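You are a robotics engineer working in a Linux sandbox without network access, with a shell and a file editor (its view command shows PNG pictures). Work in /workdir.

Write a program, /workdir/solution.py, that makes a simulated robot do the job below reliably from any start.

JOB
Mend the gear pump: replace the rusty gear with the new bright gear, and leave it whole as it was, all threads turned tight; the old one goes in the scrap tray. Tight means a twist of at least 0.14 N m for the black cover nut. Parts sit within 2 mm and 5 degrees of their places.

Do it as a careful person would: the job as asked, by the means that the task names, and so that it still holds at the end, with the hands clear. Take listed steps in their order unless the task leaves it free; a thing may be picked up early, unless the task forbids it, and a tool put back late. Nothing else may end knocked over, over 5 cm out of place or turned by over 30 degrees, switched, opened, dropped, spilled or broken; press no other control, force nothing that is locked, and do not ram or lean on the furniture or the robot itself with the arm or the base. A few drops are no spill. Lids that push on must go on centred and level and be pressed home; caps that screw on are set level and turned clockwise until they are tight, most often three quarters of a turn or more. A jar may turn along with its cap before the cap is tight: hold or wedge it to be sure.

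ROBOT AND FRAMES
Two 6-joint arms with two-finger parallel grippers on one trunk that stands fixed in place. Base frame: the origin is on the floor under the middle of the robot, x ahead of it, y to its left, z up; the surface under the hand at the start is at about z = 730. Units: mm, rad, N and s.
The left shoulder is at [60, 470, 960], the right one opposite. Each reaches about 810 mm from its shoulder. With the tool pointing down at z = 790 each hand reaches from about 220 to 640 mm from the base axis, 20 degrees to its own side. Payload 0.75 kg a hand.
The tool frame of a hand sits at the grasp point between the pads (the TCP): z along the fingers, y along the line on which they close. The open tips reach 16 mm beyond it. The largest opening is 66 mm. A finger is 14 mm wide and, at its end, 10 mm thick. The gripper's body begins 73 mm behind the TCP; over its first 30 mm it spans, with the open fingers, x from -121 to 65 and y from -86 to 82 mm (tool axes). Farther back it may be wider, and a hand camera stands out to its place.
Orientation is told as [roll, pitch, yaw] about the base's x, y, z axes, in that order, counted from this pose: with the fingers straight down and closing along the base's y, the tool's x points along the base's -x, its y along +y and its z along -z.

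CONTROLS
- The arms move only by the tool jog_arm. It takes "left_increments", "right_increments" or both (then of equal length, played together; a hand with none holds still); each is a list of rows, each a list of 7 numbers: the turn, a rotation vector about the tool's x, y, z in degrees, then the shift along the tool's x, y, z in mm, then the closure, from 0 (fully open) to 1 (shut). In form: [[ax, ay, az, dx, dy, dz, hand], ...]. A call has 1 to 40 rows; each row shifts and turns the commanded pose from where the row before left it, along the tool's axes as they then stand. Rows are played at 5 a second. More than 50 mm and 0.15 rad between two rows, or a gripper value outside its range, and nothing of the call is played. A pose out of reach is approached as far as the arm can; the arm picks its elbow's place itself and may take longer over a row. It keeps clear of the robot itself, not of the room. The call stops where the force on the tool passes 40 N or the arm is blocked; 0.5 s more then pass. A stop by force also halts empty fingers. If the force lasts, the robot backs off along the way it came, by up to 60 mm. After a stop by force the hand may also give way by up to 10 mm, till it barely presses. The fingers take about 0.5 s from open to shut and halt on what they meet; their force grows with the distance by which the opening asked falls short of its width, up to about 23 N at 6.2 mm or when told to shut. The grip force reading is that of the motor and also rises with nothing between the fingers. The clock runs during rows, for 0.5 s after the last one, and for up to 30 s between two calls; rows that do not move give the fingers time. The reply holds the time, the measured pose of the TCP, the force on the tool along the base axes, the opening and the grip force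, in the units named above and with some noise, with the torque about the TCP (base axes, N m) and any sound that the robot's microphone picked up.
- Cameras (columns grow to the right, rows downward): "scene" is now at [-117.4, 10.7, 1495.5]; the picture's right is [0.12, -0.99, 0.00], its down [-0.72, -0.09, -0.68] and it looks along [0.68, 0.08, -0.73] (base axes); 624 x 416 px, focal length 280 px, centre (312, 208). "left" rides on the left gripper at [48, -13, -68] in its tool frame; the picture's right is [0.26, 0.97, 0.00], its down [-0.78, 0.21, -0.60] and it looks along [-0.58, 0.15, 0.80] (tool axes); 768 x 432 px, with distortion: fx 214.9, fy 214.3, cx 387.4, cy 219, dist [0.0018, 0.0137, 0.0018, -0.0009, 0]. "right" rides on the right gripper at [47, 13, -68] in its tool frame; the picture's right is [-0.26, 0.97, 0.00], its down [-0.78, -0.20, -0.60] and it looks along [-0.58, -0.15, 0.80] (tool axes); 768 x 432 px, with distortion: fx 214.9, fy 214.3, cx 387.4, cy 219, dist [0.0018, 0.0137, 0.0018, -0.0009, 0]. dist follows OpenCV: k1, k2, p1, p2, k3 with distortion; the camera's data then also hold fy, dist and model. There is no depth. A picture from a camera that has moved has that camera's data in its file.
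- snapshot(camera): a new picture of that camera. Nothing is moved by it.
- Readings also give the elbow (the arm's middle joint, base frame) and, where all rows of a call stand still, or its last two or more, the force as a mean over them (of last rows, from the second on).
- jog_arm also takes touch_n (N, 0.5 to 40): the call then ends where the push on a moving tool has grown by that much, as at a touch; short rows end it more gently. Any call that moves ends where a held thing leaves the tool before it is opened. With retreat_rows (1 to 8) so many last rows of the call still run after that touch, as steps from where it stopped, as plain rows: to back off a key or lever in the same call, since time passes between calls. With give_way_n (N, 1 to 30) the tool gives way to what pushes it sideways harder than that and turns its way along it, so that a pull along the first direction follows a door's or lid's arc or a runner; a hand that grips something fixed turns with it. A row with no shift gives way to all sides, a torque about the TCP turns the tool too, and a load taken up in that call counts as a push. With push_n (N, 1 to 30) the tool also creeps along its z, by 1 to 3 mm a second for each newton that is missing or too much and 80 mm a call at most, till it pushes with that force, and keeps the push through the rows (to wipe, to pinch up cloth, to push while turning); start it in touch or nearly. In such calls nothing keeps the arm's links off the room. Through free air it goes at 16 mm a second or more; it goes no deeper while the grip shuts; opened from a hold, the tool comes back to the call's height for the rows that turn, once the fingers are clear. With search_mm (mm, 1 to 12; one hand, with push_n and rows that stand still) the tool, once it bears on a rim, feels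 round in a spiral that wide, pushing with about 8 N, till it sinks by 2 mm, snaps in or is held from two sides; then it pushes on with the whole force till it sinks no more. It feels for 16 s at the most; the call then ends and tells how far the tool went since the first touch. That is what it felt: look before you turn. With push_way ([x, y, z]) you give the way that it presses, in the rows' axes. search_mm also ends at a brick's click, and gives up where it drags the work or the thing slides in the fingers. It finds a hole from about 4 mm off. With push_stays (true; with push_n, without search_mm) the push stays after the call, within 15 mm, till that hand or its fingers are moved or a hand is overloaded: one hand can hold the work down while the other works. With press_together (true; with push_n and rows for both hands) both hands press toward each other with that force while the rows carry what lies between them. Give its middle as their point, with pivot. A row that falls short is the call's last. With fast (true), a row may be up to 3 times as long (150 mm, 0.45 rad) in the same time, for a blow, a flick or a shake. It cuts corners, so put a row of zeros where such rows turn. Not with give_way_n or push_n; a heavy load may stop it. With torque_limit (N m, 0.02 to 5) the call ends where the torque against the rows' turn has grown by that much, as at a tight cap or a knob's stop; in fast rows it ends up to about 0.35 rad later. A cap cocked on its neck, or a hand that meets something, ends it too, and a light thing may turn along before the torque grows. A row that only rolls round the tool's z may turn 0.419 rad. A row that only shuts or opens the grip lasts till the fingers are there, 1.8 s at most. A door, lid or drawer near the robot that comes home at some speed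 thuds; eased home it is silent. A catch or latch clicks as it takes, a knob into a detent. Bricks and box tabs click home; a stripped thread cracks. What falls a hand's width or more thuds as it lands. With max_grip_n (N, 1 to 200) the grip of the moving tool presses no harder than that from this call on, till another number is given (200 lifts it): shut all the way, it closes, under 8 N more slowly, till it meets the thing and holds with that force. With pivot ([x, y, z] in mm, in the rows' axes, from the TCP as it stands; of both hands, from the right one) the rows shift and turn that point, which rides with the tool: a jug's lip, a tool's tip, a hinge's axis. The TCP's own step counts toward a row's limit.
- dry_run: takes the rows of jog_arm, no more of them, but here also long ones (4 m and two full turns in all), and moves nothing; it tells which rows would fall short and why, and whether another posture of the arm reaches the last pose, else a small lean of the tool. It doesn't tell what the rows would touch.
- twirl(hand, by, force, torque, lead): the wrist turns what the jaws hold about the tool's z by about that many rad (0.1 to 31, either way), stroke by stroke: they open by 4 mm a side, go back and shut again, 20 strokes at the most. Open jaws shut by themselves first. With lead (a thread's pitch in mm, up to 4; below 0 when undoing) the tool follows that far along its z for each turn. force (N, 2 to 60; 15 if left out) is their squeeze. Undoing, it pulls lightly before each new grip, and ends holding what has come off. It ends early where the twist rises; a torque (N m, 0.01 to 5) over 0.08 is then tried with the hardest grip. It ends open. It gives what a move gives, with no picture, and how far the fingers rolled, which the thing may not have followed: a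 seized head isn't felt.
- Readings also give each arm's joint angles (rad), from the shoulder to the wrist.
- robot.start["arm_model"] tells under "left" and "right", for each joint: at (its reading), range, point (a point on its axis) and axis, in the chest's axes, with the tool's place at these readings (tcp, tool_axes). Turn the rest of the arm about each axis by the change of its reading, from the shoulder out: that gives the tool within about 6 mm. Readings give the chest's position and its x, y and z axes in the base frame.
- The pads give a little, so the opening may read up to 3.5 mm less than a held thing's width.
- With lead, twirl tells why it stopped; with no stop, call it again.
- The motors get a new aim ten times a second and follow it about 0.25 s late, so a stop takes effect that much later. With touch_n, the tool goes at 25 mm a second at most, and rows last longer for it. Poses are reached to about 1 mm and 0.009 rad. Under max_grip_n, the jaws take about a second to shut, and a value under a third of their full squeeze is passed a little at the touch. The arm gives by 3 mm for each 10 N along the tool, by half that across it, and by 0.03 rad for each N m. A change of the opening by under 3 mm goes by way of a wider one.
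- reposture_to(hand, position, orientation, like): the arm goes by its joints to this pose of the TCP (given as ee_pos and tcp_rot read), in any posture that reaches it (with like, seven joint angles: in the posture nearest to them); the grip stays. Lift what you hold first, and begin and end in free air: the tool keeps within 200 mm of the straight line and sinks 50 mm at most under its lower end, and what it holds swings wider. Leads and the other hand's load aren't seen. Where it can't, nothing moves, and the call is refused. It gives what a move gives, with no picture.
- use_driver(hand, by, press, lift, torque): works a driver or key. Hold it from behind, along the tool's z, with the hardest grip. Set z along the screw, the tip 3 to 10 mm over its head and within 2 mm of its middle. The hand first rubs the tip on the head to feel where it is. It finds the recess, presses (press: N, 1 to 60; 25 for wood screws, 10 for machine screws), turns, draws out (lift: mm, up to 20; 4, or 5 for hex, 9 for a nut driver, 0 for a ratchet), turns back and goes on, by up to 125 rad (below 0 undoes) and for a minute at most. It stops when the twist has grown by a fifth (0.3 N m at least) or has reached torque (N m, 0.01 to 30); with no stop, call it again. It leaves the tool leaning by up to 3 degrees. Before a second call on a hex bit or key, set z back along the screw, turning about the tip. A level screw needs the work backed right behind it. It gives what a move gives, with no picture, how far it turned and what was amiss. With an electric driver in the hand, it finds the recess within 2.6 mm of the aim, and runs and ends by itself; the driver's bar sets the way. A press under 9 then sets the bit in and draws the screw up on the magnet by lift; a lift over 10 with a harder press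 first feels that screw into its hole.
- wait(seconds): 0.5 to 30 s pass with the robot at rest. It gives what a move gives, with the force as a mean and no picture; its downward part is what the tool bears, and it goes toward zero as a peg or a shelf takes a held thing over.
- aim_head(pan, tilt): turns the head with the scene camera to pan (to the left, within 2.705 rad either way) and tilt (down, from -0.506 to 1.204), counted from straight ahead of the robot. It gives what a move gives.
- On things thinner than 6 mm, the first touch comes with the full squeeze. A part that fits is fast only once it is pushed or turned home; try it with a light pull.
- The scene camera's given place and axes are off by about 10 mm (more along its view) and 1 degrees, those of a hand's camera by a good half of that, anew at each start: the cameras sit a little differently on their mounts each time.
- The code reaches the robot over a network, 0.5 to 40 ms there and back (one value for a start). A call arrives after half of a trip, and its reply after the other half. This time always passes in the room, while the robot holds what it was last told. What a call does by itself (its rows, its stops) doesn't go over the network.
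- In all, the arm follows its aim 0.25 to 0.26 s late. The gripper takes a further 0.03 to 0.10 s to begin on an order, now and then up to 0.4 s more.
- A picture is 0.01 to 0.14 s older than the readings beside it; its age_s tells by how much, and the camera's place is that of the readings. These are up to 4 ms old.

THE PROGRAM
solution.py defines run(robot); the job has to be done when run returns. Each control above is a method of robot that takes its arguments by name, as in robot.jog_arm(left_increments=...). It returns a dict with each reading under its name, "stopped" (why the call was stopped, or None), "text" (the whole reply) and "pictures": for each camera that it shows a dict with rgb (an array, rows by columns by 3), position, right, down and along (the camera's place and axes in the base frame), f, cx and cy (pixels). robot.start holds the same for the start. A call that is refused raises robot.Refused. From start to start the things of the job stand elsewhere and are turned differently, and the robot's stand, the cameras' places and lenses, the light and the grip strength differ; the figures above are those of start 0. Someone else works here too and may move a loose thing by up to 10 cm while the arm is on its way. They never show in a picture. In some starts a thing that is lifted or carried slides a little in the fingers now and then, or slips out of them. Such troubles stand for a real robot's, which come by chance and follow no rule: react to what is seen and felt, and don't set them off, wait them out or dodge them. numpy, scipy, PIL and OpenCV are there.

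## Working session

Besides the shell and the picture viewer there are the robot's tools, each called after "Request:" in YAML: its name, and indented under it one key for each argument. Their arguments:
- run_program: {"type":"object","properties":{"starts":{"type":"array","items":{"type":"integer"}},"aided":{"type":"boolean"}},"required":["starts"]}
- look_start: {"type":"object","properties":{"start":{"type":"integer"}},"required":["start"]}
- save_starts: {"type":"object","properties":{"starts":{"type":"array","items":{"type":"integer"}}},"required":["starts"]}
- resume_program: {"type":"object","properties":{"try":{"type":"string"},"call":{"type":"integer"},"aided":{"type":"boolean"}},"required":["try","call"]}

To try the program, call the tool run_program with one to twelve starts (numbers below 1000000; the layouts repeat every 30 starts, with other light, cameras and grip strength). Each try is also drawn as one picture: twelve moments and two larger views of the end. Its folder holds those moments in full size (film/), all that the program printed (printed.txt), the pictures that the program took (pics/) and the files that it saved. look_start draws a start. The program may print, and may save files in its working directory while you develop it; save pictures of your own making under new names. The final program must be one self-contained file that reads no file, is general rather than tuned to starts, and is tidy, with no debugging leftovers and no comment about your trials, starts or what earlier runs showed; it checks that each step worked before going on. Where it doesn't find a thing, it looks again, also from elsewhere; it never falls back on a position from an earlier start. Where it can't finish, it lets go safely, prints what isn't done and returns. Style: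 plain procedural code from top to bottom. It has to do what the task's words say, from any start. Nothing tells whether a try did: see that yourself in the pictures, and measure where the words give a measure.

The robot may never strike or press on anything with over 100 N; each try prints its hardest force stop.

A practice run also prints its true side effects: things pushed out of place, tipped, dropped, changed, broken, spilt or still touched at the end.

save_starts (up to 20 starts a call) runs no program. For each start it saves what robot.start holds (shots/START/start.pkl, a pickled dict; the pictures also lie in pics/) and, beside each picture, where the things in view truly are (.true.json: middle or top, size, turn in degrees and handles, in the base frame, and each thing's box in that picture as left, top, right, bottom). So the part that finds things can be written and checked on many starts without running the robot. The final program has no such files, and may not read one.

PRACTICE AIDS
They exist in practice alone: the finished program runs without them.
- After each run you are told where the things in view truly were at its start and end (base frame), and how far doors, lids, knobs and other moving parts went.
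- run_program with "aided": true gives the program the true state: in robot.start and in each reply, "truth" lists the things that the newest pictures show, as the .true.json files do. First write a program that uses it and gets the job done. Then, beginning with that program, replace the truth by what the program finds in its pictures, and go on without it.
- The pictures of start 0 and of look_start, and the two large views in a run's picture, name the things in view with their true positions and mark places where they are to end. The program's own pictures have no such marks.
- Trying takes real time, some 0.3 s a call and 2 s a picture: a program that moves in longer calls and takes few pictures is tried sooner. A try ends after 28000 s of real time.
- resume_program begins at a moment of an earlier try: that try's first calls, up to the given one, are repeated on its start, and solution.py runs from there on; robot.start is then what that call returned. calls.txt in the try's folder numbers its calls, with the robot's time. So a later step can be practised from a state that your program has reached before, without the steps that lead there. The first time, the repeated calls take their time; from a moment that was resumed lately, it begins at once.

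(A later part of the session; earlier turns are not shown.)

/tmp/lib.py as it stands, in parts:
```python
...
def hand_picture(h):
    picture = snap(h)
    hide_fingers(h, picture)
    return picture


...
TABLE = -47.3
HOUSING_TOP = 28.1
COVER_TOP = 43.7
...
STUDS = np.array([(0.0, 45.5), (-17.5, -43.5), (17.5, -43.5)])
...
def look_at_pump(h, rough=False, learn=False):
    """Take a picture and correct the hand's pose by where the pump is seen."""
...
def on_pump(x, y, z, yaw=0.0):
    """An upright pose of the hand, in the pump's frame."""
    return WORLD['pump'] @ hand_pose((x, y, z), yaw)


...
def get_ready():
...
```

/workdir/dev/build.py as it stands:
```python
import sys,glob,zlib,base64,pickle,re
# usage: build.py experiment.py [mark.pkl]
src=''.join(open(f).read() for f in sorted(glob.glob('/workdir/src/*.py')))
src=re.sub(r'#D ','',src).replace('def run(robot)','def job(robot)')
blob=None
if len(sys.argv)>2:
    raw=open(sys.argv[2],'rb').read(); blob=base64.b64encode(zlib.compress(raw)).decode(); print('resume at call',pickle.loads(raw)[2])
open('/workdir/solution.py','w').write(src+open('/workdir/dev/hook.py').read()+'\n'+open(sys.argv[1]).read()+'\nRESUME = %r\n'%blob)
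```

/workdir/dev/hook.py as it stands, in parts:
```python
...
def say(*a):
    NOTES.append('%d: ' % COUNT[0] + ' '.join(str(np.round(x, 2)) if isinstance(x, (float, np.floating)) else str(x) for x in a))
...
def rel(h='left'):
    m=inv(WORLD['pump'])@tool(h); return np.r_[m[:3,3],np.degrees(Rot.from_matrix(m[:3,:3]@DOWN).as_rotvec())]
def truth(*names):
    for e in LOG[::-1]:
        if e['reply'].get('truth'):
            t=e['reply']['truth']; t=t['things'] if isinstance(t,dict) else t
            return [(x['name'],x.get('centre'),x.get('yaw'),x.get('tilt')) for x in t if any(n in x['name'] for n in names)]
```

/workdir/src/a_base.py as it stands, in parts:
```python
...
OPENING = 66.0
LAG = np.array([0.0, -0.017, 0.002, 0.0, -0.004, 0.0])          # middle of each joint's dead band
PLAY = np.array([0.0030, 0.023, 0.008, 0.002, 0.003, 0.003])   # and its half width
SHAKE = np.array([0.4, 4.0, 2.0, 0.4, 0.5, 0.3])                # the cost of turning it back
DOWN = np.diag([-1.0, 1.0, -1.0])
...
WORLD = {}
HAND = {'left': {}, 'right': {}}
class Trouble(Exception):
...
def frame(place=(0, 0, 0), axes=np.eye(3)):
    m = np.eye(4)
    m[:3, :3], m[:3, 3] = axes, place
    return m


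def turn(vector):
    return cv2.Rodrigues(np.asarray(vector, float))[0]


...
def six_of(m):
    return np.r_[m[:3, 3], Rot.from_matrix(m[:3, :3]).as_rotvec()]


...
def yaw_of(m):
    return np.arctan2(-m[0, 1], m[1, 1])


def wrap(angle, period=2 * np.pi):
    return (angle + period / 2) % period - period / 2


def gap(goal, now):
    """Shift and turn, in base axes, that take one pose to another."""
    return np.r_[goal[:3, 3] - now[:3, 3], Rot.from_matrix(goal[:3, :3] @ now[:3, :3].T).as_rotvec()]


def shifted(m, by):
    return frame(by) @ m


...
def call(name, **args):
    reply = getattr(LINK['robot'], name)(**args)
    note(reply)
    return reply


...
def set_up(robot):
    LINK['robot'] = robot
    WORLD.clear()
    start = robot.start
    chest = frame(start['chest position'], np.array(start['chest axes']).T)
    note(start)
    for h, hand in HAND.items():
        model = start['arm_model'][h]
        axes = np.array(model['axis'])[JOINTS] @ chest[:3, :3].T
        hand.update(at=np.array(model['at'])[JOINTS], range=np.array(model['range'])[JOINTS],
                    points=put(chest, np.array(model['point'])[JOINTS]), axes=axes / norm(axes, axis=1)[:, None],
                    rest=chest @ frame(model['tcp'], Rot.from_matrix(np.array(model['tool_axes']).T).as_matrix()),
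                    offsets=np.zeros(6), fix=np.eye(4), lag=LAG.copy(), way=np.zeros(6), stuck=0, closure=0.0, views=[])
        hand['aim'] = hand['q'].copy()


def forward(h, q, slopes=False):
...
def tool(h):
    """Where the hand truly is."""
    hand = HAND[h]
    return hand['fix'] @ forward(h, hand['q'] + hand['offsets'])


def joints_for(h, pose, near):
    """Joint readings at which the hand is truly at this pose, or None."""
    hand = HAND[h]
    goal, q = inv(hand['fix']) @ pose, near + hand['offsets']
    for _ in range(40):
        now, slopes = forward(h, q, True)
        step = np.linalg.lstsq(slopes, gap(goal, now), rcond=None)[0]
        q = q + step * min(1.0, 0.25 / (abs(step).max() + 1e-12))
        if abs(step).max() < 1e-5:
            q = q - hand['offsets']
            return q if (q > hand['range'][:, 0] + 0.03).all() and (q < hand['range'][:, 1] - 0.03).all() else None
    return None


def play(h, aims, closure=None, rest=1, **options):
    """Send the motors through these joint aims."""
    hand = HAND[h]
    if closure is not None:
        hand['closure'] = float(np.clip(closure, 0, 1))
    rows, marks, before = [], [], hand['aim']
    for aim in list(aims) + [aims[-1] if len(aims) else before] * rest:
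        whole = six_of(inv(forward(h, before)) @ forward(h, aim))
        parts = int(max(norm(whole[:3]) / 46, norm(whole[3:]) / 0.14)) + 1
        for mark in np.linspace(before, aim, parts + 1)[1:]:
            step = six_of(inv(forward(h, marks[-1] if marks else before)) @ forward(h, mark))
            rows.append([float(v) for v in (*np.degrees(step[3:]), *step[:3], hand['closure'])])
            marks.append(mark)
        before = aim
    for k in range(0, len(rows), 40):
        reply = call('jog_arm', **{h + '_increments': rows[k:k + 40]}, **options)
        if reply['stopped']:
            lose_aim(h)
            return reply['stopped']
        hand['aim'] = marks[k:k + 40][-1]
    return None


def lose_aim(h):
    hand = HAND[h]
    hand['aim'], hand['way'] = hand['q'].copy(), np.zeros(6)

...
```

View /tmp/a.png

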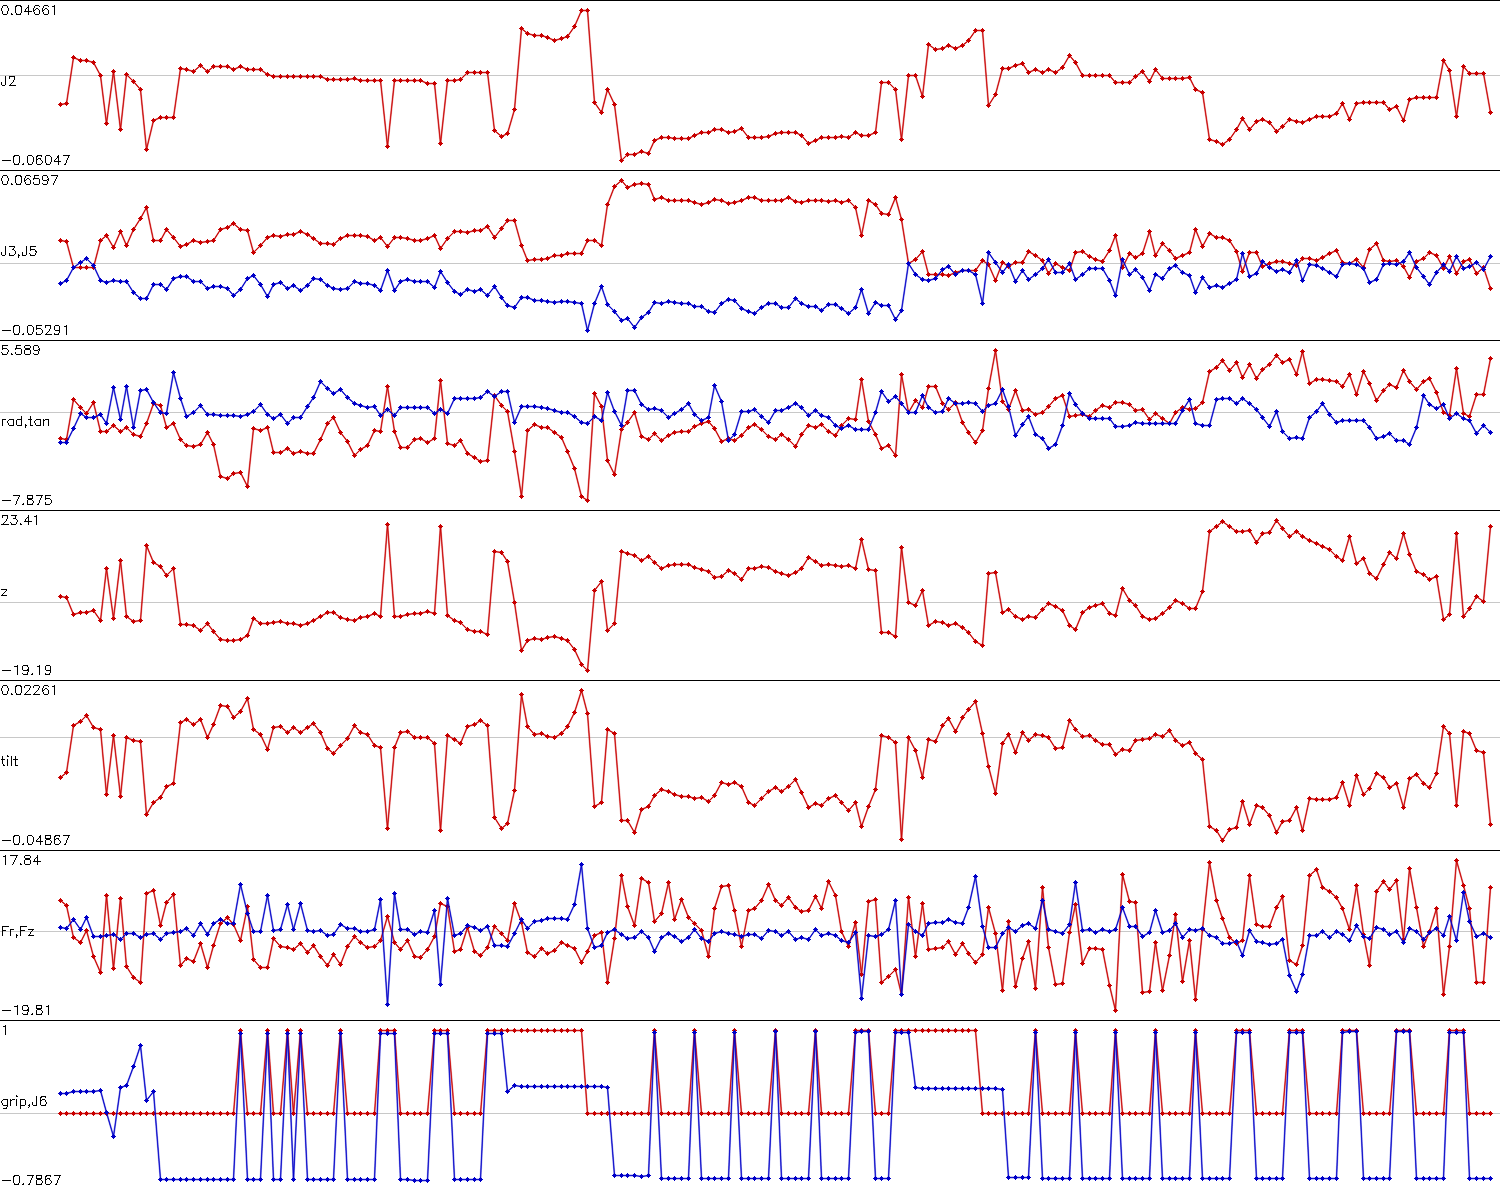

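```bash
cd /workdir && python3 - <<'E'
a=open('src/a_base.py').read()
i=a.index("LAG = "); j=a.index("SHAKE = ")
a=a[:i]+a[j:]
a=a.replace("SHAKE = np.array([0.4, 4.0, 2.0, 0.4, 0.5, 0.3])                # the cost of turning it back","SHAKE = np.array([0.4, 2.5, 2.0, 0.2, 0.3, 0.2])    # what it costs to turn each joint back")
a=a.replace("lag=LAG.copy(), ","")
i=a.index("def joints_for(")
a=a[:i]+'''def joints_for(h, pose, near):
    """Joint readings at which the hand is truly at this pose, or None. The wrist's roll may be past its stop."""
    hand = HAND[h]
    goal, q = inv(hand['fix']) @ pose, near + hand['offsets']
    for _ in range(40):
        now, slopes = forward(h, q, True)
        step = np.linalg.lstsq(slopes, gap(goal, now), rcond=None)[0]
        q = q + step * min(1.0, 0.25 / (abs(step).max() + 1e-12))
        if abs(step).max() < 1e-5:
            q = q - hand['offsets']
            inside = (q > hand['range'][:, 0] + 0.03) & (q < hand['range'][:, 1] - 0.03)
            return q if inside[:5].all() else None
    return None


def dead_band(h, q):
    """Middle and half width of the range by which a motor's aim can differ from its joint at rest."""
    out = norm(forward(h, q)[:2, 3] - HAND[h]['points'][0, :2])
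    return np.array([0, -3.2e-5 * out, 0.002, 0, -0.003, 0]), np.array([0.003, 0.004 + 3.5e-5 * out, 0.008, 0.0015, 0.003, 0.003])


def rows_through(h, aims):
    hand = HAND[h]
    rows, marks, before = [], [], hand['aim']
    for aim in aims:
        whole = six_of(inv(forward(h, before)) @ forward(h, aim))
        parts = int(max(norm(whole[:3]) / 44, norm(whole[3:]) / 0.135, abs(aim - before).max() / 0.5)) + 1
        for mark in np.linspace(before, aim, parts + 1)[1:]:
            step = six_of(inv(forward(h, marks[-1] if marks else before)) @ forward(h, mark))
            rows.append([float(v) for v in (*np.degrees(step[3:]), *step[:3], hand['closure'])])
            marks.append(mark)
        before = aim
    return rows, marks


def send(h, rows, aim, **options):
    hand = HAND[h]
    stopped = call('jog_arm', **{h + '_increments': rows}, **options)['stopped']
    if stopped:
        hand['aim'], hand['way'] = hand['q'].copy(), np.zeros(6)
    else:
        hand['aim'] = aim
    return stopped


def play(h, aims, width=None, rest=1, **options):
    """Send the motors through these joint aims. Gives the reason if the move was stopped."""
    hand = HAND[h]
    if width is not None:
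        hand['closure'] = float(np.clip(1 - width / OPENING, 0, 1))
    rows, marks = rows_through(h, list(aims) + [aims[-1] if len(aims) else hand['aim']] * rest)
    for k in range(0, len(rows), 40):
        stopped = send(h, rows[k:k + 40], marks[k:k + 40][-1], **options)
        if stopped:
            return stopped
    return None


def recall_aim(h, sliding, trust):
    """A joint that slides freely sits at the edge of its dead band, which tells where its aim really is."""
    hand = HAND[h]
    middle, half = dead_band(h, hand['q'])
    hand['aim'] = hand['aim'] + trust * sliding * (hand['q'] + middle + hand['way'] * half - hand['aim'])


def plan(h, poses, step):
    now, path = tool(h), [HAND[h]['q']]
    for pose in poses:
        whole = gap(pose, now)
        parts = int(max(norm(whole[:3]) / step, norm(whole[3:]) / min(0.12, step * 0.006))) + 1
        for k in range(1, parts + 1):
            part = whole * k / parts
            path.append(joints_for(h, frame(now[:3, 3] + part[:3], turn(part[3:]) @ now[:3, :3]), path[-1]))
            if path[-1] is None:
                raise Trouble('the %s hand cannot reach %s' % (h, pose[:3, 3].round()))
        unwind = np.clip(wrap(path[-1][5]), -3.0, 3.0) - path[-1][5] if abs(path[-1][5]) > 3.15 else 0.0
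        for k in range(parts):
            path[k - parts] = path[k - parts] + np.r_[np.zeros(5), unwind * (k + 1) / parts]
            path[k - parts][5] = np.clip(path[k - parts][5], -3.0, 3.0)
        now = pose
    return path[1:]


def glide(h, *poses, step=30.0, free=True, **options):
    """Move in straight lines through true poses, leading each joint by its dead band."""
    hand = HAND[h]
    q, aim, way, run, aims = hand['q'], hand['aim'], hand['way'], np.zeros(6), []
    for goal in plan(h, poses, step):
        middle, half = dead_band(h, goal)
        moves = abs(goal - q) > 0.0012
        sign = np.where(moves, np.sign(goal - q), way)
        run = np.where(sign == way, run, 0) + abs(goal - q) * moves
        way, q = sign, np.where(moves, goal, q)
        aim = np.where(moves, goal + middle + way * half, aim)
        aims.append(aim)
    hand['way'], hand['stuck'] = way, 0
    stopped = play(h, aims, rest=2, **options)
    if free and not stopped:
        recall_aim(h, run > 0.03, 0.7)
    return stopped


def trim(h, error, allowed):
    """One small step against an error. Turning a joint back shakes the whole hand, so it is done only where it pays."""
    hand = HAND[h]
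    slopes = forward(h, hand['q'] + hand['offsets'], True)[1] / allowed[:, None]
    best = None
    for used in (np.arange(1, 64)[:, None] >> np.arange(6)) % 2 == 1:
        step = np.zeros(6)
        step[used] = np.linalg.lstsq(slopes[:, used], error / allowed, rcond=None)[0]
        cost = norm(slopes @ step - error / allowed) ** 2 + (used * (0.05 + SHAKE * (step * hand['way'] <= 0))).sum()
        if best is None or cost < best[0]:
            best = cost, used, step
    _, used, step = best
    way = np.where(used, np.sign(step), hand['way'])
    extra = np.where(way == hand['way'], 0.2 * hand['stuck'], 0.75 * abs(way - hand['way'])) * way * dead_band(h, hand['q'])[1]
    before, hand['way'] = hand['q'], way
    stopped = play(h, [hand['aim'] + used * (0.85 * step + extra)])
    hand['stuck'] = used & (hand['q'] == before) & (abs(step) > 0.001)
    if not stopped:
        recall_aim(h, (hand['q'] - before) * way > 0.003, 0.3)
    return stopped


def settle(h, pose, across=0.5, along=3.0, tilt=0.015, tries=10):
    allowed = np.array([across, across, along, tilt, tilt, tilt])
    for _ in range(tries):
        error = gap(pose, tool(h))
        if abs(error / allowed).max() < 1:
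            return True
        if trim(h, error, allowed):
            return False
    return abs(gap(pose, tool(h)) / allowed).max() < 1


def sink(h, pose, step=3.0, press=5.0, across=0.5, tilt=0.008):
    """Go down to a pose step by step, keeping over it. Tells whether something was met on the way."""
    hand, allowed = HAND[h], np.array([across, across, 1.0, tilt, tilt, tilt])
    free, stalls = hand['force'][2], 0
    for _ in range(int((tool(h)[2, 3] - pose[2, 3]) / step) + 14):
        before, error = tool(h)[2, 3], gap(pose, tool(h))
        if error[2] > -0.8:
            return False
        error[2] = max(error[2], -step)
        if trim(h, error, allowed):
            return True
        stalls = stalls + 1 if before - tool(h)[2, 3] < 0.3 * -error[2] else 0
        if hand['force'][2] > free + press and before - tool(h)[2, 3] < 0.8 * -error[2] or stalls > 5:
            return True
        if hand['force'][2] < free + 3 and not stalls:
            free = (free + hand['force'][2]) / 2
    return True


def resting_aim(h, pose=None, push=0.0):
    """An aim that leaves the joints slack at a pose, or draws them gently towards it; push is in mm, downward."""
    hand = HAND[h]
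    middle, half = dead_band(h, hand['q'])
    goal = hand['q'] if pose is None else joints_for(h, pose, hand['q'])
    if goal is None:
        goal = hand['q']
    draw = np.clip((goal - hand['q']) * (0.5, 3, 0.7, 0.3, 0.3, 0), -0.7 * half, 0.7 * half)
    draw[1] -= push / forward(h, hand['q'], True)[1][2, 1]
    hand['way'], hand['stuck'] = np.zeros(6), 0
    return goal + middle + draw


def jaws(h, width, rest=3, **options):
    play(h, [], width=width, rest=rest, **options)
    return HAND[h]['width']


def wrist_sense(h):
    return -np.sign(HAND[h]['axes'][5] @ HAND[h]['rest'][:3, 2])


def roll(h, angle, width=None, aim=None, pace=0.4, **options):
    """Set the jaws and the aim, then turn the wrist alone, counter-clockwise as seen from above."""
    hand, rows = HAND[h], []
    if width is not None:
        hand['closure'] = float(1 - width / OPENING)
        rows = [[0, 0, 0, 0, 0, 0, hand['closure']]] * 2
    if aim is not None:
        rows = rows + rows_through(h, [aim])[0]
    count = int(abs(angle) / pace) + 1
    rows = rows + [[0, 0, float(-np.degrees(angle) / count), 0, 0, 0, hand['closure']]] * count
    hand['way'] = np.r_[hand['way'][:5], np.sign(angle) * wrist_sense(h)]
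    aim = (hand['aim'] if aim is None else aim) + np.r_[np.zeros(5), angle * wrist_sense(h)]
    return send(h, rows + [[0, 0, 0, 0, 0, 0, hand['closure']]], aim, **options)

'''
open('src/a_base.py','w').write(a)
E
cat > dev/e10.py <<'E'
def comes_up(h):
    hand=HAND[h]; z0=tool(h)[2,3]; aim=hand['aim']; slope=forward(h,hand['q'],True)[1][2,1]
    for k in range(1,9):
        play(h,[aim+np.eye(6)[1]*4*k/slope]); say('  pull',k,hand['width'],rel(),hand['force'])
        if hand['force'][2]<-8: break
        if tool(h)[2,3]>z0+3:
            hand['way']=np.array([0,-1,0,0,0,0.]); recall_aim(h,hand['way']!=0,1); return True
    play(h,[aim]); return False
def undo(k):
    h='left'; stud=STUDS[k]; z=COVER_TOP+18.5
    goal=on_pump(*stud,z+35,0); glide(h,goal,width=24)
    yaw=-np.pi/3*np.floor((HAND[h]['q'][5]+2.95)/(np.pi/3))
    roll(h,yaw); glide(h,on_pump(*stud,z+12,yaw),step=12); say('yaw',yaw,HAND[h]['q'],rel())
    met=sink(h,on_pump(*stud,z,yaw)); say('sunk',met,rel())
    first=min(np.radians(300),2.92-HAND[h]['q'][5]); total=0
    def goal(): return on_pump(*stud,z+0.8*total/2/np.pi,yaw_of(inv(WORLD['pump'])@tool(h)))
    for i in range(10):
        a=first if i==0 else np.radians(300); total+=a
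        roll(h,a,0,resting_aim(h,goal())); say('turned',np.degrees(total),HAND[h]['width'],rel(),HAND[h]['force'])
        if total>np.radians(1700) and comes_up(h): break
        roll(h,-np.radians(300),22,resting_aim(h,goal())); say('back',rel(),HAND[h]['force'])
        settle(h,goal(),across=1.2,along=4,tilt=.03,tries=3)
    hand_picture(h)
    glide(h,shifted(tool(h),(0,0,30)))
def park(x,y,z,yaw,width):
    h='left'
    glide(h,on_pump(x,y,max(rel()[2],90),yaw),on_pump(x,y,z+12,yaw)); say('over',rel()); hand_picture(h)
    met=sink(h,on_pump(x,y,z-8,yaw),across=1,press=4); say('park',met,rel(),HAND[h]['force'])
    play(h,[resting_aim(h)]); say('relaxed',rel(),HAND[h]['force'])
    jaws(h,width); hand_picture(h); glide(h,shifted(tool(h),(0,0,40)),step=15); hand_picture(h); say(truth('nut','gold','blue'))
    glide(h,on_pump(x,y,110,yaw))
def main(robot):
    set_up(robot)
    get_ready()
    mark('ready')
    h='left'
    for k in range(3):
        undo(k); mark('off%d'%k)
        park(-165+40*k,90,TABLE+19,0,22); mark('nut%d'%k)
    glide(h,on_pump(0,-3,110,-np.pi/2),on_pump(0,-3,75,-np.pi/2),width=66); p=look_at_pump(h); say(rel(),p and p['seen']*U)
    met=sink(h,on_pump(0,-3,HOUSING_TOP+18,-np.pi/2)); say(met,rel()); hand_picture(h)
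    play(h,[resting_aim(h)]); say(jaws(h,0),rel()); hand_picture(h); mark('cover')
    for i in range(5):
        glide(h,on_pump(0,-3,HOUSING_TOP+18+8*(i+1),-np.pi/2),step=4,free=False); say('lift',HAND[h]['width'],rel(),HAND[h]['force'],truth('gold','blue')); hand_picture(h)
    mark('end')
E
python3 dev/build.py dev/e10.py; python3 -c "import solution"
```

```text
(no output)
```

Request:
run_program:
  starts: [0]
  aided: true

```text
start 0: the program ran to its end; ended at 390 s after 216 calls; force stops 0; side effects: pump cover is still touched; picture: runs/015_start0/film.png
truly, at the start (base frame, mm): bright gear middle [484.0, -128.0, 764.0], turned -99.0 degrees; blue gear housing middle [425.0, 70.0, 792.0], turned -90.0 degrees; gold pump cover middle [425.0, 70.0, 814.0], turned -90.0 degrees; black cover nut middle [425.0, 116.0, 827.0], turned -90.0 degrees; black cover nut middle [407.0, 27.0, 827.0], turned -90.0 degrees; black cover nut middle [442.0, 27.0, 827.0], turned -90.0 degrees; scrap tray top [334.0, -110.0, 734.0], turned 162.0 degrees; yellow nut driver middle [495.0, 230.0, 804.0], turned -90.0 degrees; scrap tray middle [334.0, -110.0, 744.0], turned 162.0 degrees; forged piston middle [315.0, -341.0, 791.0], turned -90.0 degrees; gear carton middle [484.0, -128.0, 740.0], turned -99.0 degrees; black guide plate middle [293.0, 478.0, 764.0], turned -90.0 degrees
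truly, at the end (base frame, mm): bright gear middle [425.0, 86.0, 792.0], turned -90.0 degrees; bright gear middle [484.0, -128.0, 764.0], turned -99.0 degrees; blue gear housing middle [425.0, 70.0, 792.0], turned -90.0 degrees; gold pump cover middle [424.0, 70.0, 850.0], turned -90.0 degrees; black cover nut middle [260.0, 159.0, 735.0], turned 30.0 degrees; black cover nut middle [300.0, 161.0, 735.0], turned 30.0 degrees; black cover nut middle [339.0, 161.0, 735.0], turned 30.0 degrees; rusty gear middle [425.0, 54.0, 792.0], turned -72.0 degrees; scrap tray top [334.0, -110.0, 734.0], turned 162.0 degrees; yellow nut driver middle [495.0, 230.0, 804.0], turned -90.0 degrees; forged piston middle [315.0, -341.0, 791.0], turned -90.0 degrees; scrap tray middle [334.0, -110.0, 744.0], turned 162.0 degrees; gear carton middle [484.0, -128.0, 740.0], turned -99.0 degrees; gear pump leaflet middle [688.0, 103.0, 863.0], turned -81.0 degrees; red pin button middle [315.0, -447.0, 747.0], turned 90.0 degrees; steel wrist pin middle [315.0, -495.0, 769.0], turned 90.0 degrees
calls 216 cpu 9
```

```bash
cd /workdir; tail -n +11 runs/015*/notes.txt | sed 's/black cover nut//g' | cut -c1-200; tail -2 runs/015*/calls.txt
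```

```text
26: MARK ready
29: yaw -3.14 [ 0.79  0.66  1.29 -0.03  1.18 -2.34] [  0.64  44.07  73.32   0.07  -0.25 179.96]
32: sunk False [   0.66   45.84   62.92    0.46    0.53 -179.8 ]
33: turned 300.0 12.2 [  0.24  44.54  63.47  -0.07   0.06 119.57] [ 0.4 -0.4 -0.8]
34: back [  0.26  44.37  62.37  -0.2    0.37 179.39] [ 0.6 -1.8 -0.9]
35: turned 600.0 12.4 [  0.24  44.54  63.93  -0.21   0.1  118.88] [ 2.6 -3.2 -2.7]
36: back [  1.06  45.01  64.95  -0.26   0.43 178.99] [-2.2  1.3 -0.2]
37: turned 900.0 12.2 [  0.59  44.96  65.46  -0.32  -0.07 118.81] [ 0.2 -1.   1.1]
38: back [ -0.01  44.9   65.46  -0.13   0.18 178.74] [ 0.7 -0.7  0.2]
39: turned 1200.0 12.6 [  0.05  45.5   66.01   0.01  -0.16 118.3 ] [-4.7  2.9 -0.2]
40: back [  1.3   43.34  66.02  -0.65   0.8  178.59] [ 2.5 -2.5  0.4]
42: turned 1500.0 12.5 [  0.5   45.06  67.02  -0.25  -0.09 118.12] [-1.1  1.5  1.8]
43: back [  0.32  44.57  67.02  -0.26   0.3  178.45] [ 0.7 -1.3  0.3]
44: turned 1800.0 12.3 [  0.67  44.89  67.58  -0.25  -0.09 118.12] [ 3.5 -2.9  4.9]
45:   pull 1 12.3 [  0.67  44.89  67.58  -0.25  -0.09 118.3 ] [-0.6 -0.3 -3.4]
46:   pull 2 12.3 [  0.67  44.89  67.58  -0.25  -0.09 118.3 ] [ 3.2 -2.9 -4. ]
47:   pull 3 12.3 [  0.57  44.47  68.59  -0.36   0.07 118.34] [ 3.8 -3.7 -6.5]
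48:   pull 4 12.3 [  0.57  44.47  68.59  -0.36   0.07 118.28] [  0.9  -1.2 -10.4]
50: back [  0.19  44.44  67.03  -0.2    0.36 178.3 ] [-0.6  1.7 -0.2]
51: turned 2100.0 12.0 [  1.09  44.99  68.6   -0.42  -0.18 118.25] [ 1.6 -3.3  0.7]
52:   pull 1 12.0 [  0.54  45.01  68.59  -0.25  -0.09 118.3 ] [ -2.   2. -10.]
54: back [  1.05  44.37  68.6   -0.56   0.37 178.52] [-1.5  0.9 -0.2]
55: turned 2400.0 12.3 [  0.59  45.62  68.59  -0.07   0.06 118.59] [ 0.2 -0.3  0.1]
56:   pull 1 12.3 [ -0.17  44.94  69.42   0.06   0.03 118.59] [-2.6  2.5 -1.9]
57:   pull 2 12.3 [  0.12  44.66  69.42  -0.07   0.06 118.59] [ 0.4 -1.4 -2.6]
58:   pull 3 12.3 [  0.12  44.66  69.42  -0.07   0.06 118.59] [ 3.8 -4.4 -1.2]
59:   pull 4 12.3 [  0.28  44.5   70.44  -0.21   0.09 118.59] [ 1.7 -2.7 -3.2]
60:   pull 5 12.3 [  0.49  43.77  73.49  -0.58   0.32 118.63] [ 2.4 -2.2 -3. ]
62: MARK off0
63: over [-164.16   91.07  -13.24    0.1    -0.44   -0.26]
71: park True [-164.39   89.76  -29.9    -0.61   -0.59   -0.  ] [-1.8  3.2 11.8]
72: relaxed [-164.56   89.07  -29.55   -0.58   -0.64   -0.04] [-1.6  2.   0.3]
76: [('blue gear housing', [425.0, 70.0, 792.0], -90.0, 0), ('gold pump cover', [425.0, 70.0, 814.0], -90.0, 0), ('', [260.0, 159.0, 735.0], 30.0, 0), ('', [442.0, 27.0, 827.0], -90.0, 0), ('yellow nu
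77: MARK nut0
80: yaw -3.14 [ 0.92  0.87  0.89 -0.03  1.37 -2.21] [ -16.23  -44.55   73.93    0.36   -0.24 -179.84]
84: sunk False [-17.32 -42.9   62.32   0.21   0.23 179.93]
85: turned 294.21 12.1 [-17.73 -44.27  64.4   -0.13  -0.12 113.74] [-1.2  0.6 -0.1]
86: back [-18.43 -42.33  61.76   0.34  -0.34 173.99] [-3.9  3.8 -0.3]
87: turned 594.21 12.2 [-17.98 -42.75  62.74   0.49  -0.19 113.7 ] [-2.2  2.7  0. ]
88: back [-18.19 -42.01  61.23   0.32  -0.58 174.08] [ 2.2 -2.8 -1.4]
90: turned 894.21 12.4 [-17.77 -44.23  63.23  -0.2   -0.1  113.33] [-4.4  5.8 -9. ]
91: back [-18.06 -43.12  63.81   0.29  -0.15 173.6 ] [ 0.5 -1.1 -1. ]
92: turned 1194.21 12.3 [-17.62 -42.57  64.96   0.25  -0.25 113.56] [-2.7  2.3 -5.8]
93: back [-18.   -42.88  64.96   0.28  -0.27 174.1 ] [ 3.3 -4.1  0.5]
94: turned 1494.21 12.3 [-17.37 -42.9   66.04  -0.07  -0.14 113.96] [ 6.  -7.9  2.2]
95: back [-17.18 -42.68  66.63  -0.2   -0.23 174.34] [ 0.  -1.4  0.9]
96: turned 1794.21 12.0 [-18.23 -43.62  67.21  -0.01  -0.16 113.97] [-3.7  4.6 -2.5]
97:   pull 1 12.0 [-18.47 -43.31  67.21   0.12  -0.21 114.25] [-1.9  3.  -2.9]
98:   pull 2 12.0 [-18.47 -43.31  67.21   0.12  -0.21 114.25] [ 0.2 -0.8 -4.8]
99:   pull 3 12.0 [-18.47 -43.31  67.21   0.12  -0.21 114.25] [ 4.  -5.  -3.8]
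100:   pull 4 12.0 [-18.47 -43.31  67.21   0.12  -0.21 114.25] [ 2.9 -5.3 -6.2]
101:   pull 5 12.0 [-17.89 -42.86  67.21   0.17  -0.08 114.39] [ -1.1   2.  -13.7]
103: back [-17.44 -42.98  66.04  -0.13  -0.05 174.88] [ 1.8 -2.  -0.3]
104: turned 2094.21 12.5 [-17.36 -43.55  67.55   0.04  -0.04 115.08] [ 1.4 -1.7 -2.4]
105:   pull 1 12.5 [-17.36 -43.55  67.55   0.04  -0.04 115.08] [ 6.1 -6.8 -0.7]
106:   pull 2 12.5 [-17.36 -43.55  67.55   0.04  -0.04 115.08] [-2.   3.1 -7.9]
107:   pull 3 12.5 [-17.36 -43.55  67.55   0.04  -0.04 115.08] [ 5.8 -8.5 -3.2]
108:   pull 4 12.5 [-17.52 -43.67  67.55   0.06   0.03 114.97] [ 5.1 -6.7 -8.8]
110: back [-18.42 -41.71  66.04   0.32  -0.59 175.17] [-0.7  0.6 -1.9]
112: turned 2394.21 12.2 [-17.32 -43.93  67.21  -0.2    0.12 114.92] [ 3.2 -4.2 -0.5]
113:   pull 1 12.2 [-17.   -44.34  67.8   -0.32   0.17 115.32] [ 0.2 -0.7 -1.7]
114:   pull 2 12.2 [-17.   -44.34  67.8   -0.32   0.16 115.2 ] [ 1.5 -3.6 -2.5]
115:   pull 3 12.2 [-16.95 -44.08  68.93  -0.35   0.1  115.19] [ 6.7 -9.5 -1.3]
116:   pull 4 12.2 [-17.56 -43.29  68.92  -0.03  -0.01 115.19] [ 3.6 -3.7 -2.2]
117:   pull 5 12.2 [-17.39 -42.87  71.74  -0.13  -0.12 115.17] [ 4.8 -6.3 -1.8]
119: MARK off1
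120: over [-124.16   88.38  -11.14   -0.19   -0.47   -0.07]
129: park True [-125.95   90.91  -31.21   -0.05   -0.27   -0.17] [-2.5  2.8 11.4]
130: relaxed [-125.34   90.51  -30.84   -0.06   -0.36    0.09] [-1.7  2.1  0.3]
134: [('blue gear housing', [425.0, 70.0, 792.0], -90.0, 0), ('gold pump cover', [425.0, 70.0, 814.0], -90.0, 0), ('', [260.0, 159.0, 735.0], 30.0, 0), ('', [300.0, 161.0, 735.0], 30.0, 0), ('', [443.
135: MARK nut1
138: yaw -3.14 [ 0.87  1.02  0.61 -0.03  1.5  -2.26] [  18.53  -44.49   73.71    0.13    0.05 -180.  ]
144: sunk False [  16.81  -42.48   58.57    0.37   -0.22 -179.95]
145: turned 296.62 12.2 [ 17.72 -43.38  60.31   0.26  -0.25 116.16] [-2.9  1.7  2.4]
146: back [ 17.93 -43.17  60.59  -0.02  -0.44 176.43] [ 5.9 -7.5 -1.5]
147: turned 596.62 12.1 [ 17.63 -43.89  62.34   0.04  -0.04 116.17] [-4.   2.3 -5.2]
148: back [ 17.76 -43.58  63.51  -0.07  -0.12 176.39] [  8.8 -10.1   0.7]
149: turned 896.62 12.2 [ 17.65 -43.9   64.09  -0.09   0.01 116.17] [ 0.7 -1.1 -2.5]
150: back [ 16.97 -42.66  65.57   0.23  -0.45 176.27] [-6.4  7.1 -1.5]
151: turned 1196.62 12.4 [ 17.23 -44.61  68.78  -0.39  -0.04 115.93] [-8.2  9.9 -0.8]
152: back [ 18.3  -42.41  64.07  -0.01  -0.19 175.99] [-5.2  5.1  0.6]
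153: turned 1496.62 12.0 [ 18.11 -44.45  67.1   -0.15   0.03 115.65] [ 0.7 -2.8  0.5]
154: back [ 19.36 -43.65  67.68  -0.37   0.2  175.87] [ 7.  -8.7  1. ]
158: turned 1796.62 12.5 [ 17.35 -43.55  68.76  -0.15   0.03 115.65] [-5.8  6.   0.1]
159:   pull 1 12.5 [ 17.27 -43.46  68.18  -0.09   0.   115.77] [-9.8 11.4 -4.1]
160:   pull 2 12.5 [ 17.56 -43.8   68.78  -0.22   0.05 115.77] [-5.6  5.7 -2.5]
161:   pull 3 12.5 [ 17.53 -43.76  69.01  -0.42   0.11 115.77] [  8.5 -10.5   2. ]
162:   pull 4 12.5 [ 17.27 -43.46  69.01  -0.29   0.07 115.77] [-5.3  4.1 -7.3]
163:   pull 5 12.5 [ 17.5  -43.72  69.28  -0.48   0.13 115.65] [  9.3 -12.4  -0.1]
164:   pull 6 12.5 [ 17.5  -43.72  69.28  -0.48   0.13 115.65] [ -4.2   2.9 -11.5]
166: back [ 18.49 -45.06  68.26  -0.41   0.51 176.17] [-8.9  9.8 -0.6]
168: turned 2096.62 12.4 [ 17.25 -45.24  69.94  -0.61   0.17 115.65] [ 5.9 -8.6  1.6]
169:   pull 1 12.4 [ 17.15 -45.12  69.67  -0.48   0.13 115.77] [-7.2  8.5 -9.2]
171: back [ 19.33 -44.54  67.7   -0.29   0.51 176.  ] [ 3.2 -3.6  1.5]
173: turned 2396.62 12.2 [ 17.28 -45.27  66.44  -0.42   0.11 115.54] [  9.2 -11.7  -0.2]
174:   pull 1 12.2 [ 17.97 -43.66  70.    -0.2   -0.1  115.64] [-2.9  3.6 -3.4]
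176: MARK off2
177: over [-83.34  90.2  -20.69   0.05  -0.11   0.22]
184: park True [-85.25  90.69 -32.06  -0.13  -0.16   0.25] [-0.4  2.1  8.9]
185: relaxed [-85.75  91.05 -32.06  -0.02  -0.02   0.  ] [-0.2  0.3 -1.4]
189: [('blue gear housing', [425.0, 70.0, 792.0], -90.0, 0), ('gold pump cover', [425.0, 70.0, 814.0], -90.0, 0), ('', [260.0, 159.0, 735.0], 30.0, 0), ('', [300.0, 161.0, 735.0], 30.0, 0), ('', [339.
190: MARK nut2
192: [  0.15  -3.09  75.16   0.09   0.11 -89.92] [0.24 1.06 0.08 0.06 0.09 0.1 ]
202: False [ -1.21  -1.72  45.55  -0.43   0.58 -89.82]
205: 57.3 [ -0.14  -2.9   46.67  -0.45   0.2  -89.82]
206: MARK cover
207: lift 57.3 [ -0.69  -3.02  50.32  -0.07   0.5  -89.87] [ 0.3  0.5 -6.4] [('blue gear housing', [425.0, 70.0, 792.0], -90.0, 0), ('gold pump cover', [424.0, 71.0, 817.0], -90.0, 0)]
209: lift 57.3 [ -0.25  -3.22  59.36  -0.03   0.18 -90.12] [-0.4 -1.3 -6.6] [('blue gear housing', [425.0, 70.0, 792.0], -90.0, 0), ('gold pump cover', [425.0, 70.0, 826.0], -90.0, 0)]
211: lift 57.3 [ -0.52  -2.92  66.81  -0.02   0.24 -89.83] [ 0.   1.  -6.3] [('blue gear housing', [425.0, 70.0, 792.0], -90.0, 0), ('gold pump cover', [425.0, 71.0, 834.0], -90.0, 0)]
213: lift 57.3 [  0.17  -2.52  76.47   0.21   0.04 -90.06] [ 2.8 -2.7 -4.6] [('blue gear housing', [425.0, 70.0, 792.0], -90.0, 0), ('gold pump cover', [425.0, 70.0, 843.0], -90.0, 1)]
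215: lift 57.3 [ -0.99  -2.38  82.59  -0.02   0.31 -90.  ] [-0.2 -0.4 -5.5] [('blue gear housing', [425.0, 70.0, 792.0], -90.0, 0), ('gold pump cover', [424.0, 71.0, 850.0], -90.0, 0)]
216: MARK end
215 390.4 s jog_arm
216 390.4 s snapshot
```

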